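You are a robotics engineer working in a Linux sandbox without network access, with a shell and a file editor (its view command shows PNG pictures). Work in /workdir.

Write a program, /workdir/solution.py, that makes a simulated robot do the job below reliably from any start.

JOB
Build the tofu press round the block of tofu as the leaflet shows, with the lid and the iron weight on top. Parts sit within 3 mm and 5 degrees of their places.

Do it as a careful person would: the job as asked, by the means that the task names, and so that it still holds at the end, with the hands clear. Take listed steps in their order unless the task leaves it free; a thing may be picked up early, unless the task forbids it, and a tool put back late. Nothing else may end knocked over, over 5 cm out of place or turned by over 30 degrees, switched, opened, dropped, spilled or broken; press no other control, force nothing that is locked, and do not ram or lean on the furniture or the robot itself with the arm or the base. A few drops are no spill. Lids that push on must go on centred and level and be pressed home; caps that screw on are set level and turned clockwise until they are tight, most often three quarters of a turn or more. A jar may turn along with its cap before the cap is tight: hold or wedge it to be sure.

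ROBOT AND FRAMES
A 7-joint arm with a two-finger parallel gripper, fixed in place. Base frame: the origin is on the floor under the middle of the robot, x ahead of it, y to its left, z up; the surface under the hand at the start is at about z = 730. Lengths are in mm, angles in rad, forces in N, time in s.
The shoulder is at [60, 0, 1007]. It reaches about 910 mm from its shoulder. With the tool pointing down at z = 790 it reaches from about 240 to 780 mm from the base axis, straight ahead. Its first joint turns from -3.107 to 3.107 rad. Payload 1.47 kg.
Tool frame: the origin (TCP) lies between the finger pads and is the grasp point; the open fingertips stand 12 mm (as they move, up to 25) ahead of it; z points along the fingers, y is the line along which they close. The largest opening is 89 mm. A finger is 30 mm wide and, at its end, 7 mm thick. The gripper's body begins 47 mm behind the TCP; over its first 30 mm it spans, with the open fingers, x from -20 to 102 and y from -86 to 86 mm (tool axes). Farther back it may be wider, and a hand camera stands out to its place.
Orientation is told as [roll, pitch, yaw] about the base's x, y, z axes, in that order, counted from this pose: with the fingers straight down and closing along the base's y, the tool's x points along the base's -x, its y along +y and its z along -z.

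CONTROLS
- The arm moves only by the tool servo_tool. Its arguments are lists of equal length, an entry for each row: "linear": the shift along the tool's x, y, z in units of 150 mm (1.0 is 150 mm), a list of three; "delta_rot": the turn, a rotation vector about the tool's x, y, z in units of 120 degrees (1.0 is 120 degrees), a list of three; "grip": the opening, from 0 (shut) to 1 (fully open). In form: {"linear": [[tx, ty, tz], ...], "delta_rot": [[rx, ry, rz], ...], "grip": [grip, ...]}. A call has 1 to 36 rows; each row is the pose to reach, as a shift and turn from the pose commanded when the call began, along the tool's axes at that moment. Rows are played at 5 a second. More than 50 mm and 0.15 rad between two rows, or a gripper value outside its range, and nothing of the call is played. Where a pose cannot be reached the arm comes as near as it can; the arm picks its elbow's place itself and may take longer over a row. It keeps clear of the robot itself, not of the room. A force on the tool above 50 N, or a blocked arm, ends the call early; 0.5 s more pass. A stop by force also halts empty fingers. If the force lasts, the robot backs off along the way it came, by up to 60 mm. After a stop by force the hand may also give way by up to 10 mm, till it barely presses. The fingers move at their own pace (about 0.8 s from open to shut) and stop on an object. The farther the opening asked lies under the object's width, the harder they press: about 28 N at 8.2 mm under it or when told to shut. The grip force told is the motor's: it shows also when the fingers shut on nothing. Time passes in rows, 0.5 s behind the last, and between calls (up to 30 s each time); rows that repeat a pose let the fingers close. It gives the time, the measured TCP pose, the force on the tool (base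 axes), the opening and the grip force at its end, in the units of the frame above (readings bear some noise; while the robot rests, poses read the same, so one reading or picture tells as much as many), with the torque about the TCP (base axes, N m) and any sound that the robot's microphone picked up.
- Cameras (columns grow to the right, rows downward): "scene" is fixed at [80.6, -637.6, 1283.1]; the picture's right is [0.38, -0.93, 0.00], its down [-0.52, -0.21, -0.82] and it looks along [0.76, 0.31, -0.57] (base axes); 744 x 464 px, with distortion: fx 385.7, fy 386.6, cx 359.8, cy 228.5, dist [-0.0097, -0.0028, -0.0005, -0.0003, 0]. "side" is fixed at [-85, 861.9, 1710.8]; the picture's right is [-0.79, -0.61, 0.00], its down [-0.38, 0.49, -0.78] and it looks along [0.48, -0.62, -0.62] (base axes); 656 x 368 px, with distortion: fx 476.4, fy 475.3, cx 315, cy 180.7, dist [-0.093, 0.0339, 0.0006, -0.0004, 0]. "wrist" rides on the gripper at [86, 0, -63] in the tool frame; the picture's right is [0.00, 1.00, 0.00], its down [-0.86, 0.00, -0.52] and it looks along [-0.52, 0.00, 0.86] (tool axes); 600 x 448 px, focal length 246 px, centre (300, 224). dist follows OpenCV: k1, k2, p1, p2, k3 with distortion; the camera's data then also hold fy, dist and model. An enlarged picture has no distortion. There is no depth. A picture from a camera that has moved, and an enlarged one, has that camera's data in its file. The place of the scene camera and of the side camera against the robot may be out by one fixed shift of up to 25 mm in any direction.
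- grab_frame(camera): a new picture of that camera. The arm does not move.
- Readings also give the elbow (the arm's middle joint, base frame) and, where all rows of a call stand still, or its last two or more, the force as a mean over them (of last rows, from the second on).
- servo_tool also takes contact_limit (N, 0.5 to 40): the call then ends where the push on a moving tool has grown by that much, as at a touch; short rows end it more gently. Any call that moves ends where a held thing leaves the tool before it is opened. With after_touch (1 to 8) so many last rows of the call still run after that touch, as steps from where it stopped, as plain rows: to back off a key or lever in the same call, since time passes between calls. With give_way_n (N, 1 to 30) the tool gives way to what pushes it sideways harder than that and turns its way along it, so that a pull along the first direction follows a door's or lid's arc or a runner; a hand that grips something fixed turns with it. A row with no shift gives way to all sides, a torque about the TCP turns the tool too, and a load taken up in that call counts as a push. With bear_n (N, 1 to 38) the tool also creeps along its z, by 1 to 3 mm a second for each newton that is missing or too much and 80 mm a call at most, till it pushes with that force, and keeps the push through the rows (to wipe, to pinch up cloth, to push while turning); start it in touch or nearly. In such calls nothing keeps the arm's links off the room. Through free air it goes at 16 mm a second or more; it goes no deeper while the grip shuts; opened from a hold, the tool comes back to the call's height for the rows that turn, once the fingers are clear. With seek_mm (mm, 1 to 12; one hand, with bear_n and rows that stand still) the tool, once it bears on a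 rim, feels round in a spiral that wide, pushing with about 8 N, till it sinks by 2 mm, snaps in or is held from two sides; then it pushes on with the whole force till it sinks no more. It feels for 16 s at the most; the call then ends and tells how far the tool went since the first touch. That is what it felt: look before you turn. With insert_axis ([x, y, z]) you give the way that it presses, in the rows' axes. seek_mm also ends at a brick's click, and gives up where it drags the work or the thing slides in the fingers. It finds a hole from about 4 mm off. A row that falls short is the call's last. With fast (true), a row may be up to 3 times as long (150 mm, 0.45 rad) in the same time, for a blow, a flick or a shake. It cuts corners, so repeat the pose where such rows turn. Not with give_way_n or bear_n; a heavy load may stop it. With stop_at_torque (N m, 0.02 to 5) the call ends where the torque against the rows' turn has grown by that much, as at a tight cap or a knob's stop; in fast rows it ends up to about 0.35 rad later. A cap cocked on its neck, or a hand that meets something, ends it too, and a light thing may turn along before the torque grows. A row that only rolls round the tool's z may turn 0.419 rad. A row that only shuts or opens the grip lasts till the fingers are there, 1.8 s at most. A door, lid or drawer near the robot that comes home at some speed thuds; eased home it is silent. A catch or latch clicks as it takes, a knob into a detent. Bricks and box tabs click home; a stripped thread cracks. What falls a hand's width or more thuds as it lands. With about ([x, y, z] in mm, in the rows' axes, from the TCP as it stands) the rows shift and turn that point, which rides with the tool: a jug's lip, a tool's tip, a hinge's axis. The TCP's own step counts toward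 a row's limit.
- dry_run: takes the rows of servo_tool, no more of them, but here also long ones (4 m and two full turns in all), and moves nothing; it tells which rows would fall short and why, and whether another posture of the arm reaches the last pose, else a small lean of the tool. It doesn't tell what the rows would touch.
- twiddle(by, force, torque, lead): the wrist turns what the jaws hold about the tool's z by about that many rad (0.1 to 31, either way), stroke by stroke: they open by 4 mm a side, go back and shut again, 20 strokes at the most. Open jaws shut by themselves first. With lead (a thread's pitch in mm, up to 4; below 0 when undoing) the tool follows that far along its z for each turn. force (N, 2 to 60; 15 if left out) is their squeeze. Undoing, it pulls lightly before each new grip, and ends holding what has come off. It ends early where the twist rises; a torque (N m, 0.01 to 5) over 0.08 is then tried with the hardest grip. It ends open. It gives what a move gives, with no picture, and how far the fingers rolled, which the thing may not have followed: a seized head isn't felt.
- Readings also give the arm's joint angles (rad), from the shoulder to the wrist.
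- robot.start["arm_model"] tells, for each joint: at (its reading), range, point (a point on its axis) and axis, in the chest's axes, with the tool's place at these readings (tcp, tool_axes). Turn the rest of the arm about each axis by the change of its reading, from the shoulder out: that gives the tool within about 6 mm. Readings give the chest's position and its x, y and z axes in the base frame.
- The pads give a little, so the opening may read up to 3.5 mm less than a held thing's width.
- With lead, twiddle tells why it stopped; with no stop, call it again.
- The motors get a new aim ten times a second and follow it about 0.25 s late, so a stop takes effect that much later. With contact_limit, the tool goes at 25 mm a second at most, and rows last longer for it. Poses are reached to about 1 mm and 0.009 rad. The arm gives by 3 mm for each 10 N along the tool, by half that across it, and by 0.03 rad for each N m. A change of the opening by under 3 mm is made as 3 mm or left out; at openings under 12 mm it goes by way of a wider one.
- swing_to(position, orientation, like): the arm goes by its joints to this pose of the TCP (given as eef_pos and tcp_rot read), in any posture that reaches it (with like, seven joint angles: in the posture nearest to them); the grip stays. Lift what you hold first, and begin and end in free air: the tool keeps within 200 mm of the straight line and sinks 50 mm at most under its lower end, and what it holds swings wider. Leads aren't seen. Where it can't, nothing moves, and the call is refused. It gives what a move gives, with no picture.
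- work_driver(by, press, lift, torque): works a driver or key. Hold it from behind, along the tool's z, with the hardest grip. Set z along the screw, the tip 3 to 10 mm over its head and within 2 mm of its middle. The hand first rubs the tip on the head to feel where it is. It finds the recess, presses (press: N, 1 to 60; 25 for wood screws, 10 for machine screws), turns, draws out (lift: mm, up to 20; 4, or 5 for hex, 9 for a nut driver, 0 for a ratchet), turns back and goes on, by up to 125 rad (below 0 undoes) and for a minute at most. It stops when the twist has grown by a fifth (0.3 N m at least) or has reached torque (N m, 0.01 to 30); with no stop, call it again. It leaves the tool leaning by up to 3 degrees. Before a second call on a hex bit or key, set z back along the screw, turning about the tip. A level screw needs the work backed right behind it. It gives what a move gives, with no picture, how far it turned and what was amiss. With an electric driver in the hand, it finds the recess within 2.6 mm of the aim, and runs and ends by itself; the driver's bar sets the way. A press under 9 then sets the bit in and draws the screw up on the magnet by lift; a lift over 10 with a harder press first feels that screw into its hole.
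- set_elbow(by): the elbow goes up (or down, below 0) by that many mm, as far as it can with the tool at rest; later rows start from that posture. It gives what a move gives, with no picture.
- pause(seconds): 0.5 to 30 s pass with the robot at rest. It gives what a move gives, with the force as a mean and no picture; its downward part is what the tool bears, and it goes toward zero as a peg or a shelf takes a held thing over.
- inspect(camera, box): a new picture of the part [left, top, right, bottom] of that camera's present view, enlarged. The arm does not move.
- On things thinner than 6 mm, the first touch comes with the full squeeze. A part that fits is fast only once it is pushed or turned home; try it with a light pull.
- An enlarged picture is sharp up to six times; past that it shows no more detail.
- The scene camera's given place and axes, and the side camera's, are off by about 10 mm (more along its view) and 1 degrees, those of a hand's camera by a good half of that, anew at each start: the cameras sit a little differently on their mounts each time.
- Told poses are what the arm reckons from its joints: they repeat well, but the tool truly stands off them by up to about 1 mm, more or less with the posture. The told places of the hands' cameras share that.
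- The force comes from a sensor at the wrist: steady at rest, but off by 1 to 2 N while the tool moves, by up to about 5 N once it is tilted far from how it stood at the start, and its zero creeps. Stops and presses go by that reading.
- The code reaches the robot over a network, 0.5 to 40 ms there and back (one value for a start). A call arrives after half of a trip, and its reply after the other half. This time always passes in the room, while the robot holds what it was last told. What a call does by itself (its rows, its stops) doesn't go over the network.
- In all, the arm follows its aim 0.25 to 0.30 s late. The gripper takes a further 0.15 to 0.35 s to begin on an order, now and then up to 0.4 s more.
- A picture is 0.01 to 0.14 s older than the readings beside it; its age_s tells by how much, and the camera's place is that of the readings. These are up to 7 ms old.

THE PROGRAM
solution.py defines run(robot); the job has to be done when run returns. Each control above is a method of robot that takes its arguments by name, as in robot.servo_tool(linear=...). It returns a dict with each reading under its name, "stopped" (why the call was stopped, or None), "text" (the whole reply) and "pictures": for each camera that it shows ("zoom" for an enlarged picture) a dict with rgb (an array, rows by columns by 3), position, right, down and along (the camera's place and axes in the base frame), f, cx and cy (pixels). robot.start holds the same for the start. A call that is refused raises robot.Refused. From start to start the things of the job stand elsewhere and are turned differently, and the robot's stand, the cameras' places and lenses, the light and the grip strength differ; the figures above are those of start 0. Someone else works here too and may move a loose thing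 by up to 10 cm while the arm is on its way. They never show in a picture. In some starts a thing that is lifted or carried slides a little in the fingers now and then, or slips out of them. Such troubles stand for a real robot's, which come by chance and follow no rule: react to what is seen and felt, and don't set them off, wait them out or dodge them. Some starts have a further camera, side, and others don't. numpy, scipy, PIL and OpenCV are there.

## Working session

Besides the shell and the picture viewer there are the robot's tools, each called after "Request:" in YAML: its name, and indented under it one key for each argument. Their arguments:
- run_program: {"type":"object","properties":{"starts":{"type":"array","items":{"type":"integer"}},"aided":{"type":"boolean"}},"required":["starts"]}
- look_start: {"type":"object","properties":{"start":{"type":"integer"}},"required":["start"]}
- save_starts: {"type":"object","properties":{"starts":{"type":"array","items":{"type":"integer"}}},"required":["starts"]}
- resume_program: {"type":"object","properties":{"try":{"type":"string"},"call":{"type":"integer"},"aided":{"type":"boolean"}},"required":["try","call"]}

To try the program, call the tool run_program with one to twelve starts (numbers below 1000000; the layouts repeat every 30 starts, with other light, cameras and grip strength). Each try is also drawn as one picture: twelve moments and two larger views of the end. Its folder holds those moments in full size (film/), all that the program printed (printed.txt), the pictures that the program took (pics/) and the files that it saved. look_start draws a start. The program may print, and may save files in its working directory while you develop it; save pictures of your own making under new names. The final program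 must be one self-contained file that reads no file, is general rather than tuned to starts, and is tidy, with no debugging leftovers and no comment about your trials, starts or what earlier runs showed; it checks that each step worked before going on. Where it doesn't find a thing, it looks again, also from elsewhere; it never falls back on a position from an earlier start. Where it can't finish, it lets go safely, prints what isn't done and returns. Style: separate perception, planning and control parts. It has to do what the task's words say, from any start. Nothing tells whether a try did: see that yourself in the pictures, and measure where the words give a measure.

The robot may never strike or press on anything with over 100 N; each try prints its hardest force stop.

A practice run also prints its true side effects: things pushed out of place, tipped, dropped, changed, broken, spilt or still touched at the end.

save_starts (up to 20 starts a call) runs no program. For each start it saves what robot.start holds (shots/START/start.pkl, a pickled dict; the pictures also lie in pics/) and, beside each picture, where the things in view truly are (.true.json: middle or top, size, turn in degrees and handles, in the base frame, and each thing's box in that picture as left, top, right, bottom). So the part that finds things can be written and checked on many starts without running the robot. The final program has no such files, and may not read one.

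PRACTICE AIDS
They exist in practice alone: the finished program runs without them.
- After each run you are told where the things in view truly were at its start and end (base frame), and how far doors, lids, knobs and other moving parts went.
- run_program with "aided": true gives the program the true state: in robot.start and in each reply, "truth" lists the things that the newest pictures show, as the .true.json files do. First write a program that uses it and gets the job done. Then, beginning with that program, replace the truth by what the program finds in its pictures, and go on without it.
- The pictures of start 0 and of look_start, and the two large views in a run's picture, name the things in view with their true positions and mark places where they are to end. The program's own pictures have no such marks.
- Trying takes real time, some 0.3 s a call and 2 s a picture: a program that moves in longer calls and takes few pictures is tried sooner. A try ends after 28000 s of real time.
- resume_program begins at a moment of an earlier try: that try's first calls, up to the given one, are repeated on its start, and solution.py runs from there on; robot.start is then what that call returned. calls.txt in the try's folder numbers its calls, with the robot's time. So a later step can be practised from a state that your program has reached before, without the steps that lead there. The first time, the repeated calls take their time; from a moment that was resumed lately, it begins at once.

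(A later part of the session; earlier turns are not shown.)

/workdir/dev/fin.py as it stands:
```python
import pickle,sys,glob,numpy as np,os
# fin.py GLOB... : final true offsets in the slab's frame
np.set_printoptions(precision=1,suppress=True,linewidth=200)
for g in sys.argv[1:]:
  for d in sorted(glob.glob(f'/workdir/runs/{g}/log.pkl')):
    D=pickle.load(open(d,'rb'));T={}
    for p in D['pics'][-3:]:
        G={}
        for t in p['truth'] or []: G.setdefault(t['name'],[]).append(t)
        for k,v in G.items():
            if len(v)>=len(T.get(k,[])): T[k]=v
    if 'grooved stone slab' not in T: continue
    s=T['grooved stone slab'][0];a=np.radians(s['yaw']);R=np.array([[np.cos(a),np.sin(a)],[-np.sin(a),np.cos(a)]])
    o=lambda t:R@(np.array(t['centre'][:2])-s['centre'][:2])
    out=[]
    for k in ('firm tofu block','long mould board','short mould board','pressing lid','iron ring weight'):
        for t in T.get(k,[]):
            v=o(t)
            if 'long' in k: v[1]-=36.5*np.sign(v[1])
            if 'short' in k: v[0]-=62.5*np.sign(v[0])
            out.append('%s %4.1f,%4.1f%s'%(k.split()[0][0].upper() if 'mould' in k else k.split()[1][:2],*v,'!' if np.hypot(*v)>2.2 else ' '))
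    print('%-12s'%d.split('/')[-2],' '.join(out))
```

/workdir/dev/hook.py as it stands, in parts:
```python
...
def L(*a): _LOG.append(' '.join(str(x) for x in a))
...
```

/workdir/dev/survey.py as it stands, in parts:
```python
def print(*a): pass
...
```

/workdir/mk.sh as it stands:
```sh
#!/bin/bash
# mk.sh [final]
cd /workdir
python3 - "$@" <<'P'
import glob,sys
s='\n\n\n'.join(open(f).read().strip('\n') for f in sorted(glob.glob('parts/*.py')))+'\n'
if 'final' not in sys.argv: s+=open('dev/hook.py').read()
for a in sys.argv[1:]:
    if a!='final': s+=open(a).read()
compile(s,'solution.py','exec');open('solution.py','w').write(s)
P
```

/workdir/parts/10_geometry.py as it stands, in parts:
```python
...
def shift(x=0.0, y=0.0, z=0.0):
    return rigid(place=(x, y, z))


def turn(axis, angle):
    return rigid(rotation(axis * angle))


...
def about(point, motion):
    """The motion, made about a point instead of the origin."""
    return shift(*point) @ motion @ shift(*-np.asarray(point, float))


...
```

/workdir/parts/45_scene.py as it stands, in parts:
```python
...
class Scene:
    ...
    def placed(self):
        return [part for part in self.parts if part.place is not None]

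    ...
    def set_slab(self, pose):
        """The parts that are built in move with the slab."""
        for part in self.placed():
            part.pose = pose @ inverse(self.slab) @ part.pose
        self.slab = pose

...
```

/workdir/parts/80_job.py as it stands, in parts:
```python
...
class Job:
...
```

```bash
cd /workdir; cat parts/55_grips.py parts/60_plan.py
```

```text
# =============================================================================
# Planning: the ways to hold each part
# =============================================================================

TWO_WAYS, ALL_ROUND = deg([0, 180]), deg(np.arange(0, 360, 15))
PAD = np.array([(x, 0, z) for x in np.linspace(-15, 15, 31) for z in np.linspace(-36, 0, 37)])
FLAT_DEPTH = 7.3


class Handling:
    """How a kind of part is gripped from above and put in.

    width: across the grip. opening: on the way in. top, depth: the fingers reach
    that deep under that height. offsets, spins: the grips to choose from.
    hovers: the heights over its place at which it is lined up. push, overshoot: it is
    seated with that force at most, and aimed that far under its place.
    """

    def __init__(self, width, opening, top, depth, offsets, spins, hovers, push, overshoot):
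        self.width, self.opening, self.top, self.depth = width, opening, top, depth
        self.offsets, self.spins, self.hovers, self.push, self.overshoot = offsets, spins, hovers, push, overshoot


HANDLING = {
    TOFU: Handling(56, FULL_OPENING, 0, 38, (0, -8, 8), TWO_WAYS, (45, 12), 2.0, 2.0),
    LONG: Handling(9, 36, 0, 15.5, (0, -15, 15, -30, 30), TWO_WAYS, (70, 14), 10.0, 1.8),
    SHORT: Handling(9, 36, 0, 15.5, (0,), TWO_WAYS, (80, 41), 10.0, 1.8),
    LID: Handling(18, 50, PEG_HEIGHT, 38, (0,), ALL_ROUND, (60, 30), 2.0, 0.0),
    RING: Handling(56, FULL_OPENING, 0, 23, (0,), ALL_ROUND, (68, 14), 3.0, 0.5),
}


class Grip:
    """A way to hold a part.

    pose: the tool in the part's frame. width: between the pads. opening, parting: on
    the way in and out. settle: how the part moves as the fingers shut on it.
    shallow: only the fingertips hold it.
    """

    def __init__(self, shape, pose, width, opening, parting, cost, settle=np.eye(4), shallow=False):
        self.shape, self.pose, self.cost, self.settle, self.shallow = shape, pose, cost, settle, shallow
        self.width, self.opening, self.parting = width, opening, parting
        self.play = 0.03 if shallow else 0.02 if shape is TOFU else 0.005

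    def tool(self, part):
        return part.pose @ self.settle @ self.pose

    def squared(self, pose):
        """The nearest tool pose in the part's frame at which both pads lie flat on it."""
        on_barrel = self.shape in (LID, RING) and abs(self.pose[2, 1]) < 0.5
        across = unit(pose[:3, 1] * (1, 1, 0)) if on_barrel else self.pose[:3, 1]
        slip = self.pose[:3, 3] @ self.pose[:3, 1] - pose[:3, 3] @ across
        return rigid(rotation(np.cross(pose[:3, 1], across)) @ pose[:3, :3], pose[:3, 3] + slip * across)


def pinch(width, depth, backward, pitch):
    """The tool over a face at z = 0 that its fingers pass by `depth`, and the x of the pad's points below the face."""
    pose = tool_pose(NONE, np.pi * backward, deg(pitch))
    pad = carry(pose, PAD + Z * fingertip(width))
    drop = -depth - pad[:, 2].min()
    return raised(pose, drop), pad[pad[:, 2] + drop < 0, 0]


def pitch_cost(pitch):
    return 0.4 * abs(pitch) - 0.3 * min(pitch, 0)


def top_grips(shape):
    """Grips from above, with which a part can go into its place. The fingers may tip a board toward them."""
    handling = HANDLING[shape]
    leans = (0, -3, 3, -5, 5, -7, 7, -10, 10) if shape in BOARDS else (0,)
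    for pitch in range(-10, 56, 5):
        pose, bite = pinch(handling.width, handling.depth + 2 * abs(np.sin(deg(pitch))), False, pitch)
        for offset, spin, lean in itertools.product(handling.offsets, handling.spins, leans):
            tipped = about((0, -np.sign(lean) * THICKNESS / 2, -shape.size[2]), turn(X, deg(lean)))
            yield Grip(shape, level(offset, 0, handling.top, spin) @ shift(-bite.mean()) @ pose, handling.width,
                       handling.opening, handling.width + 12,
                       pitch_cost(pitch) + 0.25 * abs(offset) + 2.0 * abs(lean), tipped)


def fingertip_touches():
    """The (cost, pose) pairs of the shut fingers just over the middle of a face."""
    for pitch, spin in itertools.product((0, 15, 30, 45), ALL_ROUND[::6]):
        pose, bite = pinch(0, 1.0, False, pitch)
        yield pitch_cost(pitch), turn(Z, spin) @ shift(-bite.mean(), 0, 6) @ pose


def flat_grips(board):
    """Grips on a board that lies on a face: across its height, or across the tab between a slot and its end.

    A board held by a tab can be turned upright.
    """
    length, _, height = board.size
    tab = length / 2 - board.slot_x - SLOT_WIDTH / 2
    outward = Z if board.slots_up else -Z
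    for side, backward, pitch in itertools.product((-1, 1), (False, True), range(-25, 61, 5)):
        normal = Y * side
        face = rigid(np.c_[np.cross(Z, normal), Z, normal], normal * THICKNESS / 2 - Z * height / 2)
        pose, bite = pinch(height, FLAT_DEPTH, backward, pitch)
        for offset in (0, -20, 20):
            yield Grip(board, face @ shift(offset - bite.mean()) @ pose, height, FULL_OPENING, FULL_OPENING,
                       pitch_cost(pitch) + 0.25 * abs(offset), shallow=True)
        pose, bite = pinch(tab, FLAT_DEPTH, backward, pitch)
        for end in (-1, 1):
            place = normal * THICKNESS / 2 + X * end * (length - tab) / 2 - Z * SLOT_DEPTH
            face = rigid(np.c_[outward, np.cross(normal, outward), normal], place)
            start = max(2.5, 14 - np.ptp(bite) / 2) if board.slots_up else 2.5
            yield Grip(board, face @ shift(start - bite.min()) @ pose, tab, tab + 2.8, tab + 2.8,
                       15 + 0.1 * abs(pitch) - 0.3 * min(pitch, 0), shallow=True)


def edge_grips(shape):
    """Grips across the thickness of a part that stands or leans on an edge."""
    normal, is_round = shape.thin_way, shape is RING
    width = normal @ shape.size
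    opening = min(width + 24, FULL_OPENING)
    for angle in ALL_ROUND[::1 if is_round else 6]:
        outward = rotation(normal * angle) @ X
        along = np.cross(normal, outward)
        reach, span = (RING_RADIUS, 0) if is_round else np.abs([outward @ shape.size, along @ shape.size]) / 2
        edge = rigid(np.c_[along, normal, outward], outward * reach - Z * shape.size[2] / 2)
        pitches = (0,) if is_round else range(-45, 46, 15)
        for backward, pitch, offset in itertools.product((False, True), pitches, {0, -0.6 * span, 0.6 * span}):
            pose, bite = pinch(width, 34 if shape is TOFU else 22, backward, pitch)
            yield Grip(shape, edge @ shift(offset - bite.mean()) @ pose, width, opening, opening,
                       0.3 * abs(pitch) + 0.2 * abs(offset) + 0.1 * reach)


def dragging_grips(tofu):
    """Grips that reach farther than one that lifts: near the tofu's end, leaning over it, or at a slant.

    Fingers that shut at a slant turn the tofu.
    """
    breadth, depth = tofu.size[1], 40.0
    for pitch, roll in itertools.product(range(0, 61, 10), (0, -15, 15, -21, 21, -26, 26)):
        cos, sin = np.cos(deg(roll)), abs(np.sin(deg(roll)))
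        width = breadth * cos + depth * sin
        pose, bite = pinch(width, (depth * cos - breadth * sin) / 2, False, pitch)
        pose = shift(-bite.mean(), 0, -depth / 2) @ turn(X, deg(roll)) @ pose
        for offset, slant, spin in itertools.product((0, 20, 35), (0, -12, 12, -24, 24), TWO_WAYS):
            end = turn(Z, spin) @ shift(offset)
            cost = 0.2 * pitch + 0.5 * abs(roll) + 0.1 * offset + 0.6 * abs(slant)
            yield Grip(tofu, end @ pose, width, FULL_OPENING, FULL_OPENING, cost, about(end[:3, 3], turn(Z, deg(slant))))
# =============================================================================
# Planning: clearance, routes and the choice of a grip
# =============================================================================

INSERT, REST, DRAG = "insert", "rest", "drag"


def box_points(low, high, spacing):
    """Points on the faces of a box."""
    axes = [np.linspace(a, b, int(np.ceil((b - a) / spacing)) + 1) for a, b in zip(low, high)]
    grid = np.stack(np.meshgrid(*axes), -1).reshape(-1, 3)
    return grid[np.any(np.isclose(grid, low) | np.isclose(grid, high), axis=1)]


def solid_points(boxes, spacing):
    return np.vstack([carry(pose, box_points(-half, half, spacing)) for pose, half in boxes])


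HAND_BODY = np.vstack([box_points((-20, -86, -77), (20, 86, -47), 18), box_points((20, -45, -90), (105, 45, -47), 18),
                       box_points((-55, -60, -170), (60, 60, -77), 25), box_points((-50, -50, -300), (50, 50, -170), 35)])


@functools.lru_cache(maxsize=64)
def hand_points(opening):
    return np.vstack([solid_points(finger_boxes(np.eye(4), opening), 8), HAND_BODY])


def clearance(points, boxes, table):
    """The least distance of the points from the boxes and the table; below zero where they collide."""
    least = points[:, 2].min() - table
    low, high = points.min(0), points.max(0)
    for pose, half in boxes:
        if np.linalg.norm(np.clip(pose[:3, 3], low, high) - pose[:3, 3]) - np.linalg.norm(half) < least:
            least = min(least, box_distances(points, pose, half).min())
    return least


def cheapest(options, further_cost, bound=np.inf):
    """The (cost, choice) pair that is cheapest once its further cost, which takes time to work out, is added."""
    best = bound, None
    for cost, choice in sorted(options, key=lambda option: option[0]):
        if cost >= best[0]:
            break
        cost += further_cost(choice)
        if cost < best[0]:
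            best = cost, choice
    return best


class Planner:
    def __init__(self, scene, kinematics):
        self.scene, self.kinematics = scene, kinematics

    def room(self, points, poses, without=()):
        cloud = np.vstack([carry(pose, points) for pose in poses])
        return clearance(cloud, self.scene.boxes(without), self.scene.table)

    # ---- routes

    def within_reach(self, tool, margin=8.0):
        """The pose, moved toward the robot or away from it as far as its reach calls for."""
        far, near = self.kinematics.margins(tool)
        way = unit((self.kinematics.shoulder - tool[:3, 3]) * (1, 1, 0)) * (1 if far < near else -1)
        for distance in range(0, 300, 2):
            pose = shift(*way * distance) @ tool
            if self.kinematics.spare_reach(pose) >= margin:
                return pose
        return tool

    def rise(self, tool, height, step=12.0):
        """A path straight up, which bends only where the reach ends."""
        heights = np.linspace(0, height, int(height / step) + 2)[1:]
        return [self.within_reach(raised(tool, h), 2.5) for h in heights]

    def route(self, start, end, opening, part=None, step=30.0):
        """A path for the hand, and the part that it holds, that is within reach and keeps clear; or None."""
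        points, held = hand_points(opening), np.eye(4)
        if part is not None:
            held = inverse(start) @ part.pose
            points = np.vstack([points, solid_points(part.shape.boxes(held), 15)])
        needed = min(15.0, *(self.room(points, [pose], [part]) - 2 for pose in (start, end)))
        reach = min(3.0, *(self.kinematics.spare_reach(pose) - 0.5 for pose in (start, end)))
        best = 12.0, None
        for rise, radius in ((None, None), (0, None), (0, 620), (40, 620), (40, 520), (100, 520), (180, 450)):
            stops = [start, end]
            if rise is not None:
                top = max(start[2, 3], end[2, 3]) + rise
                middle = [self.within_reach(self.at_radius(raised(p, top - p[2, 3]), radius)) for p in stops]
                stops = [start, *middle, end]
            path = [pose for a, b in zip(stops, stops[1:]) if gap(a, b)[0] > 1 or b is end
                    for pose in self.kinematics.path(a, b, step, held)]
            short = max(0, reach - min(map(self.kinematics.spare_reach, path)))
            short += 100 * max(0, max(abs(self.kinematics.wrist_turn(p)) for p in path[1:]) - 2.95)
            short += max(0, needed - min(self.room(points, path[i:i + 3], [part]) for i in range(0, len(path), 3)))
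            if short < best[0]:
                best = short, path
            if short == 0:
                break
        return best[1]

    @staticmethod
    def at_radius(tool, radius):
        distance = np.hypot(*tool[:2, 3])
        if radius is None or distance <= radius:
            return tool
        return shift(*tool[:2, 3] * (radius / distance - 1)) @ tool

    # ---- what a pose costs

    def reach_cost(self, tools):
        """The cost of a set of tool poses to the arm; infinite if one is out of its reach."""
        spare = min(map(self.kinematics.spare_reach, tools))
        wrist = max(abs(self.kinematics.wrist_turn(tool)) for tool in tools)
        tilted = any(tool[2, 2] > -np.cos(MAX_TOOL_TILT) or leans_toward_wall(tool) for tool in tools)
        if spare < 3 or wrist > MAX_WRIST_TURN or tilted:
            return np.inf
        return 0.6 * max(0, 18 - spare) + 4 * max(0, 7 - spare) + 8 * max(0, wrist - 2.0) + 0.5 * wrist

    def room_cost(self, tools, opening, part):
        """The cost of how near the hand comes to anything but the part; infinite if it collides."""
        room = self.room(hand_points(opening), tools, [part])
        return np.inf if room < 1.0 else 0.8 * max(0, 15 - room) + 3 * max(0, 4 - room)

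    def pick_cost(self, part, grip):
        tool = grip.tool(part)
        if depth_inside(carry(tool, hand_points(grip.opening)), part.shape.boxes(part.pose)) > -1.0:
            return np.inf
        failures = sum(np.all(np.less(gap(grip.pose, pose), (12, 0.2))) for pose in part.failed_grips)
        way_in = [tool, raised(tool, 18), backed(tool, 25), backed(tool, 55)]
        if self.kinematics.margins(way_in[-1])[1] < 0:
            return np.inf
        return 20 * failures + self.room_cost(way_in, grip.opening, part)

    # ---- where a held part can go: each gives the least cost, and the choice or None

    def goal(self, place, spin):
        return self.scene.slab @ place @ turn(Z, spin)

    def best_place(self, part, grip, grasp):
        """A free place in the press, and which way round the part goes in."""
        def tools(choice):
            tool = self.goal(*choice) @ grasp
            return [tool, raised(tool, HANDLING[part.shape].hovers[0] + 10), backed(tool, 30)]

        spins = ALL_ROUND if part.shape is RING else TWO_WAYS
        options = [(self.reach_cost(tools(choice)) + 8 - 0.01 * np.hypot(*self.goal(*choice)[:2, 3]), choice)
                   for choice in itertools.product(self.scene.free_places(part), spins)]
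        return cheapest(options, lambda choice: self.room_cost(tools(choice), grip.parting, part))

    @staticmethod
    def attitudes(shape, grasp):
        """The (cost, attitude) pairs in which a held part can be left: upright, flat, or leaning so that it tips flat."""
        plain = [(80 * abs(roll), turn(X, roll * np.pi / 2)) for roll in ((0, 1, -1) if shape in BOARDS else (0,))]
        plain = [(cost, attitude) for cost, attitude in plain if (attitude @ grasp)[2, 2] < -np.cos(MAX_TOOL_TILT)]
        if plain:
            return plain
        leaning = [turn(X, deg(roll)) @ tool_pose(NONE, 0, deg(pitch)) @ inverse(grasp)
                   for roll, pitch in itertools.product((-45, 45), (0, 20))]
        ups = [attitude[2, :3] @ shape.thin_way for attitude in leaning]
        return [(100, attitude) for attitude, up in zip(leaning, ups) if (up if shape is LID else abs(up)) > 0.6]

    def best_rest(self, part, grip, grasp):
        """A pose on a bare spot of the table; a board that cannot stand there is laid so that its tab is in reach."""
        shape, options = part.shape, []
        radius = np.hypot(*shape.size[::2]) / 2
        for detour, attitude in self.attitudes(shape, grasp):
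            lying = shape.lying(attitude, self.scene.table)
            for (room, spot), yaw in itertools.product(self.scene.spots, ALL_ROUND[::2]):
                rest = level(*spot[:2], 0, yaw) @ lying
                tool = rest @ grasp
                cost = detour + self.reach_cost([tool, raised(tool, 90)]) + max(0, radius + 30 - room)
                cost += 2 * abs(self.kinematics.wrist_turn(tool))
                if detour and shape in BOARDS:
                    by_tab = tool_pose(spot, np.arctan2(rest[1, 2], rest[0, 2]), deg(50))
                    cost += min(self.reach_cost([by_tab, backed(by_tab, 90)]), 100)
                if room > radius - 10:
                    options.append((cost, rest))

        def further_cost(rest):
            room = clearance(solid_points(shape.boxes(rest), 15), self.scene.boxes([part]), -np.inf)
            return np.inf if room < 15 else max(0, 50 - room) + self.room_cost([rest @ grasp], grip.parting, part)

        return cheapest(options, further_cost)

    def best_drag(self, part, grip, grasp):
        """A tool pose on the way to which the tofu slides nearer and turns its end to the robot."""
        start = part.pose @ grip.settle
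        inward = unit((self.kinematics.shoulder - start[:3, 3]) * (1, 1, 0))
        outline, options = solid_points(part.shape.boxes(np.eye(4)), 15), []
        for distance, heading, yaw in itertools.product((30, 70, 120), deg([0, -35, 35]), deg([0, -20, 20, -40, 40])):
            end = shift(*rotation(Z * heading) @ inward * distance) @ start @ turn(Z, yaw)
            cost = 0.3 * (130 - distance * np.cos(heading)) + 25 * abs(end[:3, 1] @ inward)
            options.append((cost, end @ grasp))

        def further_cost(end):
            path = self.kinematics.path(start @ grasp, end, 8, inverse(grasp))
            cloud = np.vstack([carry(tool @ inverse(grasp), outline) for tool in path[::3]])
            if clearance(cloud, self.scene.boxes([part]), -np.inf) < 5:
                return np.inf
            return self.reach_cost(path[2:]) + self.room_cost(path[::3], grip.parting, part)

        return cheapest(options, further_cost)

    def best_touch(self, part, move):
        """A tool pose from which the fingertips can bear on the upper face of a part and draw it along."""
        def way(tool):
            return [raised(tool, 45), *(shift(*move * share) @ tool for share in np.linspace(0, 1, 4))]

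        face = level(*face_points(part.shape, part.pose).mean(0), yaw_of(part.pose))
        options = [(cost + self.reach_cost(way(face @ pose)), face @ pose) for cost, pose in fingertip_touches()]
        return cheapest(options, lambda tool: self.room_cost(way(tool), 0, part))

    def best_shove(self, part):
        """A shift that brings a part which lies flat into the open, and within easy reach."""
        points, boxes = solid_points(part.shape.boxes(part.pose), 12), self.scene.boxes([part])
        middle, options = middle_of(part.shape, part.pose), []
        needed = min(clearance(points, boxes, -np.inf), 5.0) - 2.0
        for distance, heading in itertools.product((40, 80, 120), ALL_ROUND):
            move = rotation(Z * heading) @ X * distance
            rooms = [clearance(points + move * share, boxes, -np.inf) for share in np.linspace(0.1, 1, 6)]
            if min(rooms) > needed:
                beyond = max(0, abs(np.hypot(*(middle + move)[:2]) - 520) - 80)
                options.append((max(0, 60 - rooms[-1]) + 0.1 * distance + 0.4 * beyond, move))
        if abs(part.pose[2, :3] @ part.shape.thin_way) < np.cos(deg(35)):
            return np.inf, None
        return cheapest(options, lambda move: self.best_touch(part, move)[0])

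    def overhead_view(self):
        """A tool pose whose camera stands straight over the slab, with the slab's long way across the picture."""
        slab = self.scene.slab
        tools = [view_pose(slab[:3, 3], yaw_of(slab) + deg(yaw), deg(15), 270, deg(16)) for yaw in (90, -90)]
        return self.within_reach(min(tools, key=lambda tool: abs(self.kinematics.wrist_turn(tool))))

    # ---- the choice of a grip

    def plan(self, part):
        """The cost, grip and purpose of the best next move of a part; the grip is None if there is none."""
        shape = part.shape
        ways = [(0, INSERT, top_grips, self.best_place), (50, REST, top_grips, self.best_rest),
                (75, REST, edge_grips, self.best_rest)]
        if shape in BOARDS:
            ways.append((60, REST, flat_grips, self.best_rest))
        if shape is TOFU:
            ways.append((90, DRAG, dragging_grips, self.best_drag))
        best = np.inf, None, None
        for detour, purpose, grips, onward in ways:
            def further_cost(grip):
                cost = self.pick_cost(part, grip)
                return cost + onward(part, grip, grip.pose)[0] if cost < np.inf else cost

            if detour < best[0]:
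                options = [(detour + grip.cost + self.reach_cost([grip.tool(part), raised(grip.tool(part), 15)]), grip)
                           for grip in grips(shape)]
                cost, grip = cheapest(options, further_cost, best[0])
                if grip is not None:
                    best = cost, grip, purpose
        return best
```

```bash
cd /workdir; cat > dev/moved.py <<'E'

# ---- development only: as if slab or rack had been moved
_rng2=np.random.default_rng()
_PLAN=[(['slab','rack'][_rng2.integers(2)],)]
_WHEN=_rng2.integers(0,7) if _PLAN[0][0]=='slab' else _rng2.integers(1,5)
_take=Job.take
def _take_moved(self):
    sc=self.scene
    if _PLAN and len(sc.placed())==_WHEN:
        what=_PLAN.pop()[0];a=_rng2.uniform(0,6.28);d=_rng2.uniform(20,100)
        ref=sc.slab if what=='slab' else sc.rack
        M=shift(d*np.cos(a),d*np.sin(a))@about(ref[:3,3],turn(Z,_rng2.uniform(-.3,.3)))
        print('AS IF MOVED',what,_WHEN,round(d));L('! AS IF MOVED',what,_WHEN,d)
        if what=='slab': sc.set_slab(M@sc.slab)
        else:
            sc.rack=M@sc.rack
            for b in sc.boards:
                if b.place is None: b.pose=M@b.pose
    return _take(self)
Job.take=_take_moved
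E
./mk.sh dev/moved.py
```

```text
(no output)
```

Request:
run_program:
  starts: [90,91,92,93,94,95,96,97,98,99]
  aided: true

```text
start 90: the program ran to its end; ended at 844 s after 530 calls; force stops 0; side effects: none; picture: runs/050_start90/film.png
truly, at the start (base frame, mm): grooved stone slab middle [660.0, 30.0, 743.0], turned 66.0 degrees; firm tofu block middle [387.0, 31.0, 754.0], turned -17.0 degrees; long mould board middle [658.0, 294.0, 777.0], turned -121.0 degrees; short mould board middle [569.0, 347.0, 773.0], turned -121.0 degrees; long mould board middle [703.0, 268.0, 777.0], turned -121.0 degrees; short mould board middle [613.0, 320.0, 773.0], turned -121.0 degrees; pressing lid middle [682.0, -251.0, 765.0], turned -84.0 degrees; iron ring weight middle [601.0, -315.0, 745.0], turned 179.0 degrees; board holder middle [636.0, 307.0, 740.0], turned -121.0 degrees
truly, at the end (base frame, mm): grooved stone slab middle [660.0, 30.0, 743.0], turned 66.0 degrees; firm tofu block middle [660.0, 30.0, 780.0], turned 66.0 degrees; long mould board middle [693.0, 16.0, 787.0], turned -114.0 degrees; short mould board middle [684.0, 87.0, 791.0], turned 156.0 degrees; long mould board middle [626.0, 45.0, 787.0], turned -114.0 degrees; short mould board middle [634.0, -26.0, 791.0], turned 156.0 degrees; pressing lid middle [659.0, 31.0, 839.0], turned -114.0 degrees; iron ring weight middle [659.0, 30.0, 831.0], turned -177.0 degrees; leaflet middle [926.0, -17.0, 863.0], turned -90.0 degrees; blue tofu plate middle [555.0, -190.0, 734.0], turned -90.0 degrees; board holder middle [633.0, 309.0, 740.0], turned -121.0 degrees
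AS IF MOVED rack 2 75
Trying again: the long board is not where it was.
Trying again: the short board slipped out of the fingers.
Trying again: a move was not carried out in full.
Trying again: a move was not carried out in full.
Trying again: a move was not carried out in full.
Trying again: a move was not carried out in full.
Trying again: a move was not carried out in full.
Trying again: a move was not carried out in full.
Trying again: a move was not carried out in full.
Trying again: a move was not carried out in full.
Trying again: a move was not carried out in full.
Done: the press is built, with the lid and the weight on top.

start 91: the program ran to its end; ended at 495 s after 307 calls; force stops 0; side effects: none; picture: runs/050_start91/film.png
truly, at the start (base frame, mm): grooved stone slab middle [467.0, 138.0, 743.0], turned -108.0 degrees; firm tofu block middle [441.0, -81.0, 762.0], turned 147.0 degrees; long mould board middle [535.0, 436.0, 777.0], turned -61.0 degrees; short mould board middle [443.0, 386.0, 773.0], turned -61.0 degrees; long mould board middle [580.0, 461.0, 777.0], turned -61.0 degrees; short mould board middle [489.0, 411.0, 773.0], turned -61.0 degrees; pressing lid middle [751.0, -153.0, 765.0], turned 135.0 degrees; iron ring weight middle [657.0, 183.0, 745.0], turned -49.0 degrees; board holder middle [512.0, 424.0, 740.0], turned -61.0 degrees
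truly, at the end (base frame, mm): grooved stone slab middle [467.0, 138.0, 743.0], turned -108.0 degrees; firm tofu block middle [467.0, 138.0, 780.0], turned -108.0 degrees; long mould board middle [501.0, 126.0, 787.0], turned -108.0 degrees; short mould board middle [486.0, 197.0, 791.0], turned 161.0 degrees; long mould board middle [432.0, 149.0, 787.0], turned -108.0 degrees; short mould board middle [446.0, 79.0, 791.0], turned -18.0 degrees; pressing lid middle [466.0, 138.0, 839.0], turned -109.0 degrees; iron ring weight middle [466.0, 138.0, 831.0], turned -80.0 degrees; blue tofu plate middle [499.0, -111.0, 734.0], turned -87.0 degrees; board holder middle [512.0, 424.0, 740.0], turned -61.0 degrees
AS IF MOVED rack 4 99
Trying again: the short board is not where it was.
Done: the press is built, with the lid and the weight on top.

start 92: the program ran to its end; ended at 537 s after 335 calls; force stops 0; side effects: none; picture: runs/050_start92/film.png
truly, at the start (base frame, mm): grooved stone slab middle [513.0, 75.0, 743.0], turned -27.0 degrees; firm tofu block middle [410.0, -113.0, 763.0], turned 116.0 degrees; long mould board middle [617.0, 339.0, 777.0], turned -93.0 degrees; short mould board middle [514.0, 345.0, 773.0], turned -93.0 degrees; long mould board middle [669.0, 336.0, 777.0], turned -93.0 degrees; short mould board middle [566.0, 342.0, 773.0], turned -93.0 degrees; pressing lid middle [748.0, -180.0, 765.0], turned 85.0 degrees; iron ring weight middle [716.0, 55.0, 745.0], turned -75.0 degrees; board holder middle [592.0, 341.0, 740.0], turned -93.0 degrees
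truly, at the end (base frame, mm): grooved stone slab middle [513.0, 75.0, 743.0], turned -27.0 degrees; firm tofu block middle [513.0, 74.0, 780.0], turned 153.0 degrees; long mould board middle [530.0, 108.0, 787.0], turned 153.0 degrees; short mould board middle [570.0, 47.0, 791.0], turned -117.0 degrees; long mould board middle [497.0, 43.0, 787.0], turned 153.0 degrees; short mould board middle [458.0, 104.0, 791.0], turned -117.0 degrees; pressing lid middle [513.0, 75.0, 839.0], turned 153.0 degrees; iron ring weight middle [514.0, 75.0, 831.0], turned -30.0 degrees; blue tofu plate middle [454.0, -153.0, 734.0], turned -98.0 degrees; board holder middle [591.0, 341.0, 740.0], turned -93.0 degrees; leaflet middle [923.0, 55.0, 863.0], turned -96.0 degrees
AS IF MOVED rack 4 31
Trying again: the short board is not where it was.
Trying again: the ring weight is not where it was.
Done: the press is built, with the lid and the weight on top.

start 93: the program ran to its end; ended at 843 s after 544 calls; force stops 0; side effects: none; picture: runs/050_start93/film.png
truly, at the start (base frame, mm): grooved stone slab middle [511.0, -15.0, 743.0], turned 173.0 degrees; firm tofu block middle [746.0, 31.0, 754.0], turned 111.0 degrees; long mould board middle [637.0, 244.0, 777.0], turned -115.0 degrees; short mould board middle [542.0, 288.0, 773.0], turned -115.0 degrees; long mould board middle [684.0, 223.0, 777.0], turned -115.0 degrees; short mould board middle [590.0, 266.0, 773.0], turned -115.0 degrees; pressing lid middle [842.0, -353.0, 765.0], turned -172.0 degrees; iron ring weight middle [664.0, -271.0, 745.0], turned 110.0 degrees; blue tofu plate middle [555.0, -240.0, 734.0], turned -90.0 degrees
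truly, at the end (base frame, mm): grooved stone slab middle [511.0, -15.0, 743.0], turned 173.0 degrees; firm tofu block middle [512.0, -15.0, 780.0], turned 173.0 degrees; long mould board middle [515.0, 22.0, 787.0], turned 173.0 degrees; short mould board middle [573.0, -23.0, 791.0], turned -97.0 degrees; long mould board middle [506.0, -50.0, 787.0], turned 173.0 degrees; short mould board middle [448.0, -6.0, 791.0], turned 83.0 degrees; pressing lid middle [512.0, -14.0, 839.0], turned 173.0 degrees; iron ring weight middle [512.0, -15.0, 831.0], turned -148.0 degrees; blue tofu plate middle [555.0, -240.0, 734.0], turned -90.0 degrees; board holder middle [612.0, 256.0, 740.0], turned -114.0 degrees; leaflet middle [921.0, -52.0, 863.0], turned -88.0 degrees
AS IF MOVED slab 5 44
Done: the press is built, with the lid and the weight on top.

start 94: the program ran to its end; ended at 485 s after 319 calls; force stops 0; side effects: none; picture: runs/050_start94/film.png
truly, at the start (base frame, mm): grooved stone slab middle [580.0, 90.0, 743.0], turned -90.0 degrees; firm tofu block middle [377.0, -43.0, 754.0], turned -30.0 degrees; long mould board middle [561.0, 328.0, 777.0], turned -76.0 degrees; short mould board middle [460.0, 303.0, 773.0], turned -76.0 degrees; long mould board middle [612.0, 341.0, 777.0], turned -76.0 degrees; short mould board middle [511.0, 316.0, 773.0], turned -76.0 degrees; pressing lid middle [742.0, 116.0, 765.0], turned -62.0 degrees; iron ring weight middle [737.0, -301.0, 745.0], turned 43.0 degrees; blue tofu plate middle [555.0, -140.0, 734.0], turned -90.0 degrees
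truly, at the end (base frame, mm): grooved stone slab middle [580.0, 90.0, 743.0], turned -90.0 degrees; firm tofu block middle [580.0, 91.0, 780.0], turned 90.0 degrees; long mould board middle [617.0, 91.0, 787.0], turned -90.0 degrees; short mould board middle [579.0, 153.0, 791.0], turned 0.0 degrees; long mould board middle [543.0, 91.0, 787.0], turned -90.0 degrees; short mould board middle [581.0, 28.0, 791.0], turned -180.0 degrees; pressing lid middle [579.0, 90.0, 839.0], turned -91.0 degrees; iron ring weight middle [580.0, 90.0, 831.0], turned 61.0 degrees; blue tofu plate middle [555.0, -140.0, 734.0], turned -90.0 degrees; board holder middle [536.0, 322.0, 740.0], turned -76.0 degrees; leaflet middle [919.0, 11.0, 863.0], turned -91.0 degrees
AS IF MOVED rack 3 31
Trying again: the short board is not where it was.
Trying again: a move was not carried out in full.
Trying again: a move was not carried out in full.
Done: the press is built, with the lid and the weight on top.

start 95: the program ran to its end; ended at 576 s after 386 calls; force stops 0; side effects: none; picture: runs/050_start95/film.png
truly, at the start (base frame, mm): grooved stone slab middle [397.0, -15.0, 743.0], turned 120.0 degrees; firm tofu block middle [839.0, -363.0, 754.0], turned 124.0 degrees; long mould board middle [678.0, 247.0, 777.0], turned -106.0 degrees; short mould board middle [578.0, 276.0, 773.0], turned -106.0 degrees; long mould board middle [728.0, 233.0, 777.0], turned -106.0 degrees; short mould board middle [628.0, 262.0, 773.0], turned -106.0 degrees; pressing lid middle [745.0, -133.0, 765.0], turned -139.0 degrees; iron ring weight middle [607.0, 1.0, 745.0], turned 65.0 degrees
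truly, at the end (base frame, mm): grooved stone slab middle [397.0, -15.0, 743.0], turned 120.0 degrees; firm tofu block middle [397.0, -15.0, 780.0], turned 118.0 degrees; long mould board middle [428.0, 4.0, 787.0], turned 120.0 degrees; short mould board middle [428.0, -69.0, 791.0], turned -150.0 degrees; long mould board middle [365.0, -32.0, 787.0], turned 120.0 degrees; short mould board middle [365.0, 40.0, 791.0], turned -150.0 degrees; pressing lid middle [397.0, -14.0, 839.0], turned -60.0 degrees; iron ring weight middle [397.0, -15.0, 831.0], turned 82.0 degrees; blue tofu plate middle [555.0, -240.0, 734.0], turned -90.0 degrees; board holder middle [652.0, 255.0, 740.0], turned -106.0 degrees
AS IF MOVED slab 6 55
Done: the press is built, with the lid and the weight on top.

start 96: the program ran to its end; ended at 488 s after 310 calls; force stops 0; side effects: none; picture: runs/050_start96/film.png
truly, at the start (base frame, mm): grooved stone slab middle [513.0, -2.0, 743.0], turned 2.0 degrees; firm tofu block middle [498.0, -279.0, 760.0], turned -70.0 degrees; long mould board middle [690.0, 224.0, 777.0], turned -91.0 degrees; short mould board middle [586.0, 227.0, 773.0], turned -91.0 degrees; long mould board middle [742.0, 223.0, 777.0], turned -91.0 degrees; short mould board middle [638.0, 226.0, 773.0], turned -91.0 degrees; pressing lid middle [732.0, -29.0, 765.0], turned 87.0 degrees; iron ring weight middle [742.0, -256.0, 745.0], turned -83.0 degrees; board holder middle [664.0, 225.0, 740.0], turned -91.0 degrees
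truly, at the end (base frame, mm): grooved stone slab middle [513.0, -2.0, 743.0], turned 2.0 degrees; firm tofu block middle [513.0, -2.0, 780.0], turned 2.0 degrees; long mould board middle [514.0, -39.0, 787.0], turned -178.0 degrees; short mould board middle [575.0, 0.0, 791.0], turned -88.0 degrees; long mould board middle [512.0, 34.0, 787.0], turned -178.0 degrees; short mould board middle [451.0, -4.0, 791.0], turned 91.0 degrees; pressing lid middle [512.0, -2.0, 839.0], turned 3.0 degrees; iron ring weight middle [512.0, -2.0, 831.0], turned -155.0 degrees; board holder middle [664.0, 225.0, 740.0], turned -91.0 degrees; blue tofu plate middle [596.0, -278.0, 734.0], turned -117.0 degrees; leaflet middle [921.0, -48.0, 863.0], turned -83.0 degrees
AS IF MOVED slab 0 58
Done: the press is built, with the lid and the weight on top.

start 97: the program ran to its end; ended at 527 s after 332 calls; force stops 0; side effects: none; picture: runs/050_start97/film.png
truly, at the start (base frame, mm): grooved stone slab middle [549.0, 39.0, 743.0], turned -76.0 degrees; firm tofu block middle [709.0, 92.0, 754.0], turned 87.0 degrees; long mould board middle [511.0, 326.0, 777.0], turned -69.0 degrees; short mould board middle [414.0, 288.0, 773.0], turned -69.0 degrees; long mould board middle [560.0, 345.0, 777.0], turned -69.0 degrees; short mould board middle [463.0, 307.0, 773.0], turned -69.0 degrees; pressing lid middle [718.0, -100.0, 765.0], turned 130.0 degrees; iron ring weight middle [814.0, -256.0, 745.0], turned 171.0 degrees; blue tofu plate middle [555.0, -190.0, 734.0], turned -90.0 degrees; board holder middle [487.0, 316.0, 740.0], turned -69.0 degrees
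truly, at the end (base frame, mm): grooved stone slab middle [549.0, 39.0, 743.0], turned -76.0 degrees; firm tofu block middle [549.0, 39.0, 780.0], turned -76.0 degrees; long mould board middle [584.0, 48.0, 787.0], turned 105.0 degrees; short mould board middle [565.0, -22.0, 791.0], turned -165.0 degrees; long mould board middle [514.0, 30.0, 787.0], turned 105.0 degrees; short mould board middle [533.0, 99.0, 791.0], turned -166.0 degrees; pressing lid middle [548.0, 38.0, 839.0], turned 104.0 degrees; iron ring weight middle [548.0, 39.0, 831.0], turned -166.0 degrees; blue tofu plate middle [555.0, -190.0, 734.0], turned -90.0 degrees; board holder middle [486.0, 316.0, 740.0], turned -69.0 degrees; leaflet middle [927.0, 57.0, 863.0], turned -95.0 degrees
AS IF MOVED slab 3 73
Trying again: the lid slipped out of the fingers.
Done: the press is built, with the lid and the weight on top.

start 98: the program ran to its end; ended at 586 s after 358 calls; force stops 0; side effects: none; picture: runs/050_start98/film.png
truly, at the start (base frame, mm): grooved stone slab middle [671.0, 121.0, 743.0], turned -168.0 degrees; firm tofu block middle [549.0, -258.0, 758.0], turned -11.0 degrees; long mould board middle [573.0, 320.0, 777.0], turned -89.0 degrees; short mould board middle [469.0, 318.0, 773.0], turned -89.0 degrees; long mould board middle [625.0, 320.0, 777.0], turned -89.0 degrees; short mould board middle [521.0, 319.0, 773.0], turned -89.0 degrees; pressing lid middle [475.0, 142.0, 765.0], turned 34.0 degrees; iron ring weight middle [687.0, -292.0, 745.0], turned 56.0 degrees; board holder middle [547.0, 319.0, 740.0], turned -89.0 degrees
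truly, at the end (base frame, mm): grooved stone slab middle [671.0, 121.0, 743.0], turned -168.0 degrees; firm tofu block middle [672.0, 121.0, 780.0], turned 12.0 degrees; long mould board middle [679.0, 85.0, 787.0], turned -168.0 degrees; short mould board middle [732.0, 133.0, 791.0], turned 102.0 degrees; long mould board middle [664.0, 157.0, 787.0], turned -168.0 degrees; short mould board middle [611.0, 108.0, 791.0], turned -78.0 degrees; pressing lid middle [672.0, 121.0, 839.0], turned 13.0 degrees; iron ring weight middle [672.0, 121.0, 831.0], turned -5.0 degrees; leaflet middle [934.0, 24.0, 863.0], turned -92.0 degrees; board holder middle [547.0, 319.0, 740.0], turned -89.0 degrees; blue tofu plate middle [555.0, -140.0, 734.0], turned -90.0 degrees
AS IF MOVED slab 3 24
Trying again: the ring weight is not where it was.
Done: the press is built, with the lid and the weight on top.

start 99: the program ran to its end; ended at 482 s after 311 calls; force stops 0; side effects: none; picture: runs/050_start99/film.png
truly, at the start (base frame, mm): grooved stone slab middle [551.0, 76.0, 743.0], turned -88.0 degrees; firm tofu block middle [434.0, -104.0, 759.0], turned -39.0 degrees; long mould board middle [543.0, 304.0, 777.0], turned -84.0 degrees; short mould board middle [439.0, 294.0, 773.0], turned -84.0 degrees; long mould board middle [594.0, 309.0, 777.0], turned -84.0 degrees; short mould board middle [491.0, 299.0, 773.0], turned -84.0 degrees; pressing lid middle [725.0, -76.0, 765.0], turned -146.0 degrees; iron ring weight middle [683.0, -317.0, 745.0], turned 134.0 degrees; blue tofu plate middle [506.0, -193.0, 734.0], turned -105.0 degrees
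truly, at the end (base frame, mm): grooved stone slab middle [551.0, 76.0, 743.0], turned -88.0 degrees; firm tofu block middle [551.0, 76.0, 780.0], turned 92.0 degrees; long mould board middle [588.0, 78.0, 787.0], turned -88.0 degrees; short mould board middle [549.0, 138.0, 791.0], turned -178.0 degrees; long mould board middle [515.0, 75.0, 787.0], turned 92.0 degrees; short mould board middle [553.0, 14.0, 791.0], turned -178.0 degrees; pressing lid middle [551.0, 77.0, 839.0], turned -87.0 degrees; iron ring weight middle [551.0, 76.0, 831.0], turned 168.0 degrees; board holder middle [518.0, 302.0, 740.0], turned -84.0 degrees; blue tofu plate middle [506.0, -193.0, 734.0], turned -105.0 degrees; leaflet middle [974.0, 129.0, 863.0], turned -97.0 degrees
AS IF MOVED rack 2 23
Trying again: the long board is not where it was.
Done: the press is built, with the lid and the weight on top.
```

```bash
cd /workdir; python3 dev/fin.py '050*' | grep '!'; ./sm 050_start90 050_start93 | grep -v forget_kn | cut -c1-130; grep -n -B4 -A6 "not carried" runs/050_start94/log.txt | grep -v fit | cut -c1-200 | head -30
```

```text
== 050_start90
> survey 
> take tofu insert w56.0 grasp (0.0 0.0 -16.4 | 0.0 0.0 0.0) spare 72 [385.8 32.0 776.7]
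  HOME seat tofu True (-0.4 0.5 -0.8 | 0.0 0.3 -0.1)
> take long board insert w9.0 grasp (0.0 0.0 9.3 | 0.0 0.0 0.0) spare 56 [657.0 294.2 814.2]
   #104 r24 {'bear_n': 2.5} t169.3 pos [693.8  14.4 839.8] F [0.  0.  2.6] w 8.8 gf 27.7  
  HOME seat long board True (0.8 1.1 -0.5 | -0.2 0.1 0.0)
! AS IF MOVED rack 2 74.7594907295821
> take long board insert w9.0 grasp (0.0 0.0 9.3 | 0.0 0.0 0.0) spare 22 [726.6 211.5 814.2]
! Trouble in take the long board is not where it was
> take_stock long board
> views_round long board
> take long board insert w9.0 grasp (15.0 0.0 9.3 | 0.0 0.0 0.0) spare 38 [701.7 267.8 814.6]
  HOME seat long board True (0.2 1.1 -1.0 | -0.0 0.0 0.4)
> take short board insert w9.0 grasp (0.0 0.0 9.3 | 0.0 0.0 0.0) spare 107 [567.6 347.5 806.6]
  HOME seat short board True (-0.6 0.6 -0.3 | 0.0 -0.1 -0.4)
> take short board insert w9.0 grasp (0.0 0.0 9.3 | 0.0 0.0 0.0) spare 83 [612.3 320.9 806.6]
   #222 r10  t337.2 pos [611.4 321.  915. ] F [ 0.1 -0.2 -0.5] w 0.0 gf 22.3 stopped in row 9: the held thing left the tool; the c
> take_stock short board
> views_round short board
> take short board rest w19.6 grasp (51.2 24.7 -36.4 | -31.3 -31.3 -85.9) spare 195 [559.3 379.4 753.7]
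> set_down short board
> take short board rest w19.6 grasp (51.2 24.7 -36.4 | -31.3 -31.3 -85.9) spare 108 [302.5 449.6 733.7]
> set_down short board
> take_stock short board
> views_round short board
! Trouble in views_round a move was not carried out in full
> take_stock short board
> views_round short board
! Trouble in views_round a move was not carried out in full
> take_stock short board
> views_round short board
! Trouble in views_round a move was not carried out in full
> take_stock short board
> views_round short board
! Trouble in views_round a move was not carried out in full
> take_stock short board
> views_round short board
! Trouble in views_round a move was not carried out in full
> take_stock short board
> views_round short board
! Trouble in views_round a move was not carried out in full
> take_stock short board
> views_round short board
! Trouble in views_round a move was not carried out in full
> take_stock short board
> views_round short board
! Trouble in views_round a move was not carried out in full
> take_stock short board
> views_round short board
> take short board rest w70.0 grasp (0.0 15.6 -35.0 | -90.0 -0.0 -0.0) spare 63 [295.4 192.8 732.1]
> set_down short board
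> take short board rest w19.6 grasp (51.2 24.7 -36.4 | -31.3 -31.3 -85.9) spare 182 [289.6 497.5 733.7]
> set_down short board
> take short board insert w9.0 grasp (0.0 0.0 9.3 | 0.0 0.0 0.0) spare 115 [360.0 230.0 799.2]
  HOME seat short board True (-1.2 0.3 -1.8 | -0.0 -0.2 0.3)
> take lid insert w18.0 grasp (0.0 0.0 45.0 | 0.0 0.0 75.0) spare 55 [680.9 -250.4 740.1]
  HOME seat lid True (1.3 -0.0 0.7 | 0.4 0.0 -0.2)
  HOME adopt lid False (0.7 0.4 -4.8 | 0.2 0.8 -0.4)
> views_round lid
> take ring weight insert w56.0 grasp (0.0 0.0 -1.4 | 0.0 0.0 150.0) spare 100 [599.6 -314.2 757.0]
  HOME seat ring weight True (-0.2 -0.3 0.1 | -0.2 -0.3 0.1)
> views_round ring weight
real 1045.288481616974
== 050_start93
> survey 
> take tofu insert w56.0 grasp (0.0 0.0 -16.4 | 0.0 0.0 0.0) spare 37 [746.1 33.1 776.5]
  HOME seat tofu True (-0.7 0.0 -0.6 | 0.0 0.2 0.0)
> take long board insert w9.0 grasp (0.0 0.0 9.3 | 0.0 0.0 0.0) spare 94 [636.3 245.4 814.9]
   #100 r24 {'bear_n': 2.5} t166.1 pos [504.2 -50.5 837.6] F [ 0.3 -0.5  1.3] w 9.2 gf 27.0  
   #101 r24 {'bear_n': 2.5} t171.4 pos [504.2 -50.2 836.2] F [1.  0.1 2.3] w 9.2 gf 27.2  
  HOME seat long board False (1.1 0.2 5.9 | 0.0 -1.1 0.0)
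   #121 r24 {'bear_n': 2.5} t197.2 pos [506.4 -51.1 834.4] F [ 2.7 -0.5  0.8] w 9.2 gf 27.1  
   #122 r24 {'bear_n': 2.5} t202.5 pos [505.4 -50.8 832.6] F [-0.7 -0.7  3. ] w 9.2 gf 26.8  
  HOME seat long board False (-2.8 0.2 3.1 | -0.0 2.1 -0.0)
  HOME seat long board True (-0.4 0.0 -0.3 | 0.1 -0.1 0.1)
> take long board insert w9.0 grasp (0.0 0.0 9.3 | 0.0 0.0 0.0) spare 58 [683.6 223.9 814.9]
   #186 r24 {'bear_n': 2.5} t283.4 pos [506.4 -50.7 837.5] F [ 2.7 -0.2  1.9] w 9.2 gf 26.7  
   #187 r24 {'bear_n': 2.5} t288.8 pos [506.4 -50.6 837.3] F [ 2.7 -0.4  1.5] w 9.2 gf 26.5  
  HOME seat long board False (-3.2 0.1 5.2 | 0.2 0.4 -0.1)
   #207 r24 {'bear_n': 2.5} t315.3 pos [506.  -50.7 837.3] F [ 3.5 -1.2  2.4] w 9.2 gf 26.9  
   #208 r24 {'bear_n': 2.5} t320.6 pos [506.4 -50.5 836.9] F [ 2.4 -1.1  2.5] w 9.2 gf 26.9  
  HOME seat long board False (-2.5 0.0 5.1 | -0.0 -0.7 -0.2)
   #228 r24 {'bear_n': 2.5} t347.3 pos [504.5 -50.1 836. ] F [ 0.3 -0.9  2.7] w 9.2 gf 27.3  
   #229 r24 {'bear_n': 2.5} t352.7 pos [504.1 -50.  835.8] F [-0.3 -1.3  3.9] w 9.2 gf 27.0  
  HOME seat long board False (0.3 -0.1 5.8 | 0.1 -1.1 -0.2)
   #249 r24 {'bear_n': 2.5} t378.6 pos [505.4 -50.3 832.8] F [-0.5 -1.6  3.8] w 9.2 gf 27.1  
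   #250 r24 {'bear_n': 2.5} t383.9 pos [505.  -50.3 832.3] F [-0.9 -1.4  3. ] w 9.2 gf 26.9  
  HOME seat long board False (-1.7 -0.1 1.8 | 0.1 1.6 -0.2)
   #270 r24 {'bear_n': 2.5} t408.5 pos [504.8 -49.9 835.4] F [ 0.7 -0.9  2.4] w 9.2 gf 26.7  
   #271 r24 {'bear_n': 2.5} t413.8 pos [503.8 -49.7 835.5] F [-0.7 -1.   0.7] w 9.2 gf 26.9  
  HOME seat long board False (-0.3 -0.1 6.0 | -0.0 -0.9 -0.3)
> set_down long board
> take long board insert w9.0 grasp (0.0 0.0 9.3 | 0.0 0.0 0.0) spare 157 [340.0 490.0 807.3]
   #321 r24 {'bear_n': 2.5} t493.4 pos [504.1 -50.2 837.3] F [0.3 0.2 1.2] w 9.2 gf 27.1  
   #322 r24 {'bear_n': 2.5} t498.7 pos [505.1 -50.5 836.4] F [ 0.1 -0.4  1.5] w 8.8 gf 27.2  
  HOME seat long board False (0.8 0.1 5.0 | -0.0 -1.3 -0.3)
   #342 r24 {'bear_n': 2.5} t524.2 pos [506.3 -50.2 833.4] F [-0.6 -0.8  2.8] w 9.2 gf 26.6  
  HOME seat long board False (-2.0 -0.2 1.5 | 0.3 1.7 -0.4)
   #362 r24 {'bear_n': 2.5} t549.5 pos [505.6 -50.5 836.8] F [ 1.4 -0.2  2.3] w 9.2 gf 27.3  
   #363 r24 {'bear_n': 2.5} t554.8 pos [507.6 -50.7 836.2] F [ 3.9 -0.9  1.8] w 9.2 gf 27.2  
  HOME seat long board True (-1.3 0.0 1.3 | -0.1 1.2 -0.2)
> take short board insert w9.0 grasp (0.0 0.0 9.3 | 0.0 0.0 0.0) spare 160 [541.5 288.4 806.9]
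   #400 r24 {'bear_n': 2.5} t608.2 pos [572.6 -23.6 839.9] F [-0.3 -0.3 -0.1] w 8.8 gf 27.2  
  HOME seat short board True (0.3 0.3 -1.3 | -0.5 -0.5 0.0)
> take short board insert w9.0 grasp (0.0 0.0 9.3 | 0.0 0.0 0.0) spare 129 [588.9 266.9 806.9]
  HOME seat short board True (-0.2 0.3 -0.0 | 0.0 0.3 -0.1)
! AS IF MOVED slab 5 44.18621202932445
> take lid insert w18.0 grasp (-4.4 2.5 46.8 | -57.9 15.5 140.0) spare 17 [842.4 -351.0 740.0]
> take_stock lid
> views_round lid
  HOME seat lid True (-0.1 -0.5 -0.3 | 0.2 0.0 0.2)
> take ring weight insert w56.0 grasp (0.0 0.0 -1.4 | 0.0 0.0 165.0) spare 63 [664.3 -269.6 757.3]
  HOME seat ring weight True (-0.0 -0.4 -0.4 | 0.1 -0.2 0.3)
> views_round ring weight
real 1212.308236217499
```

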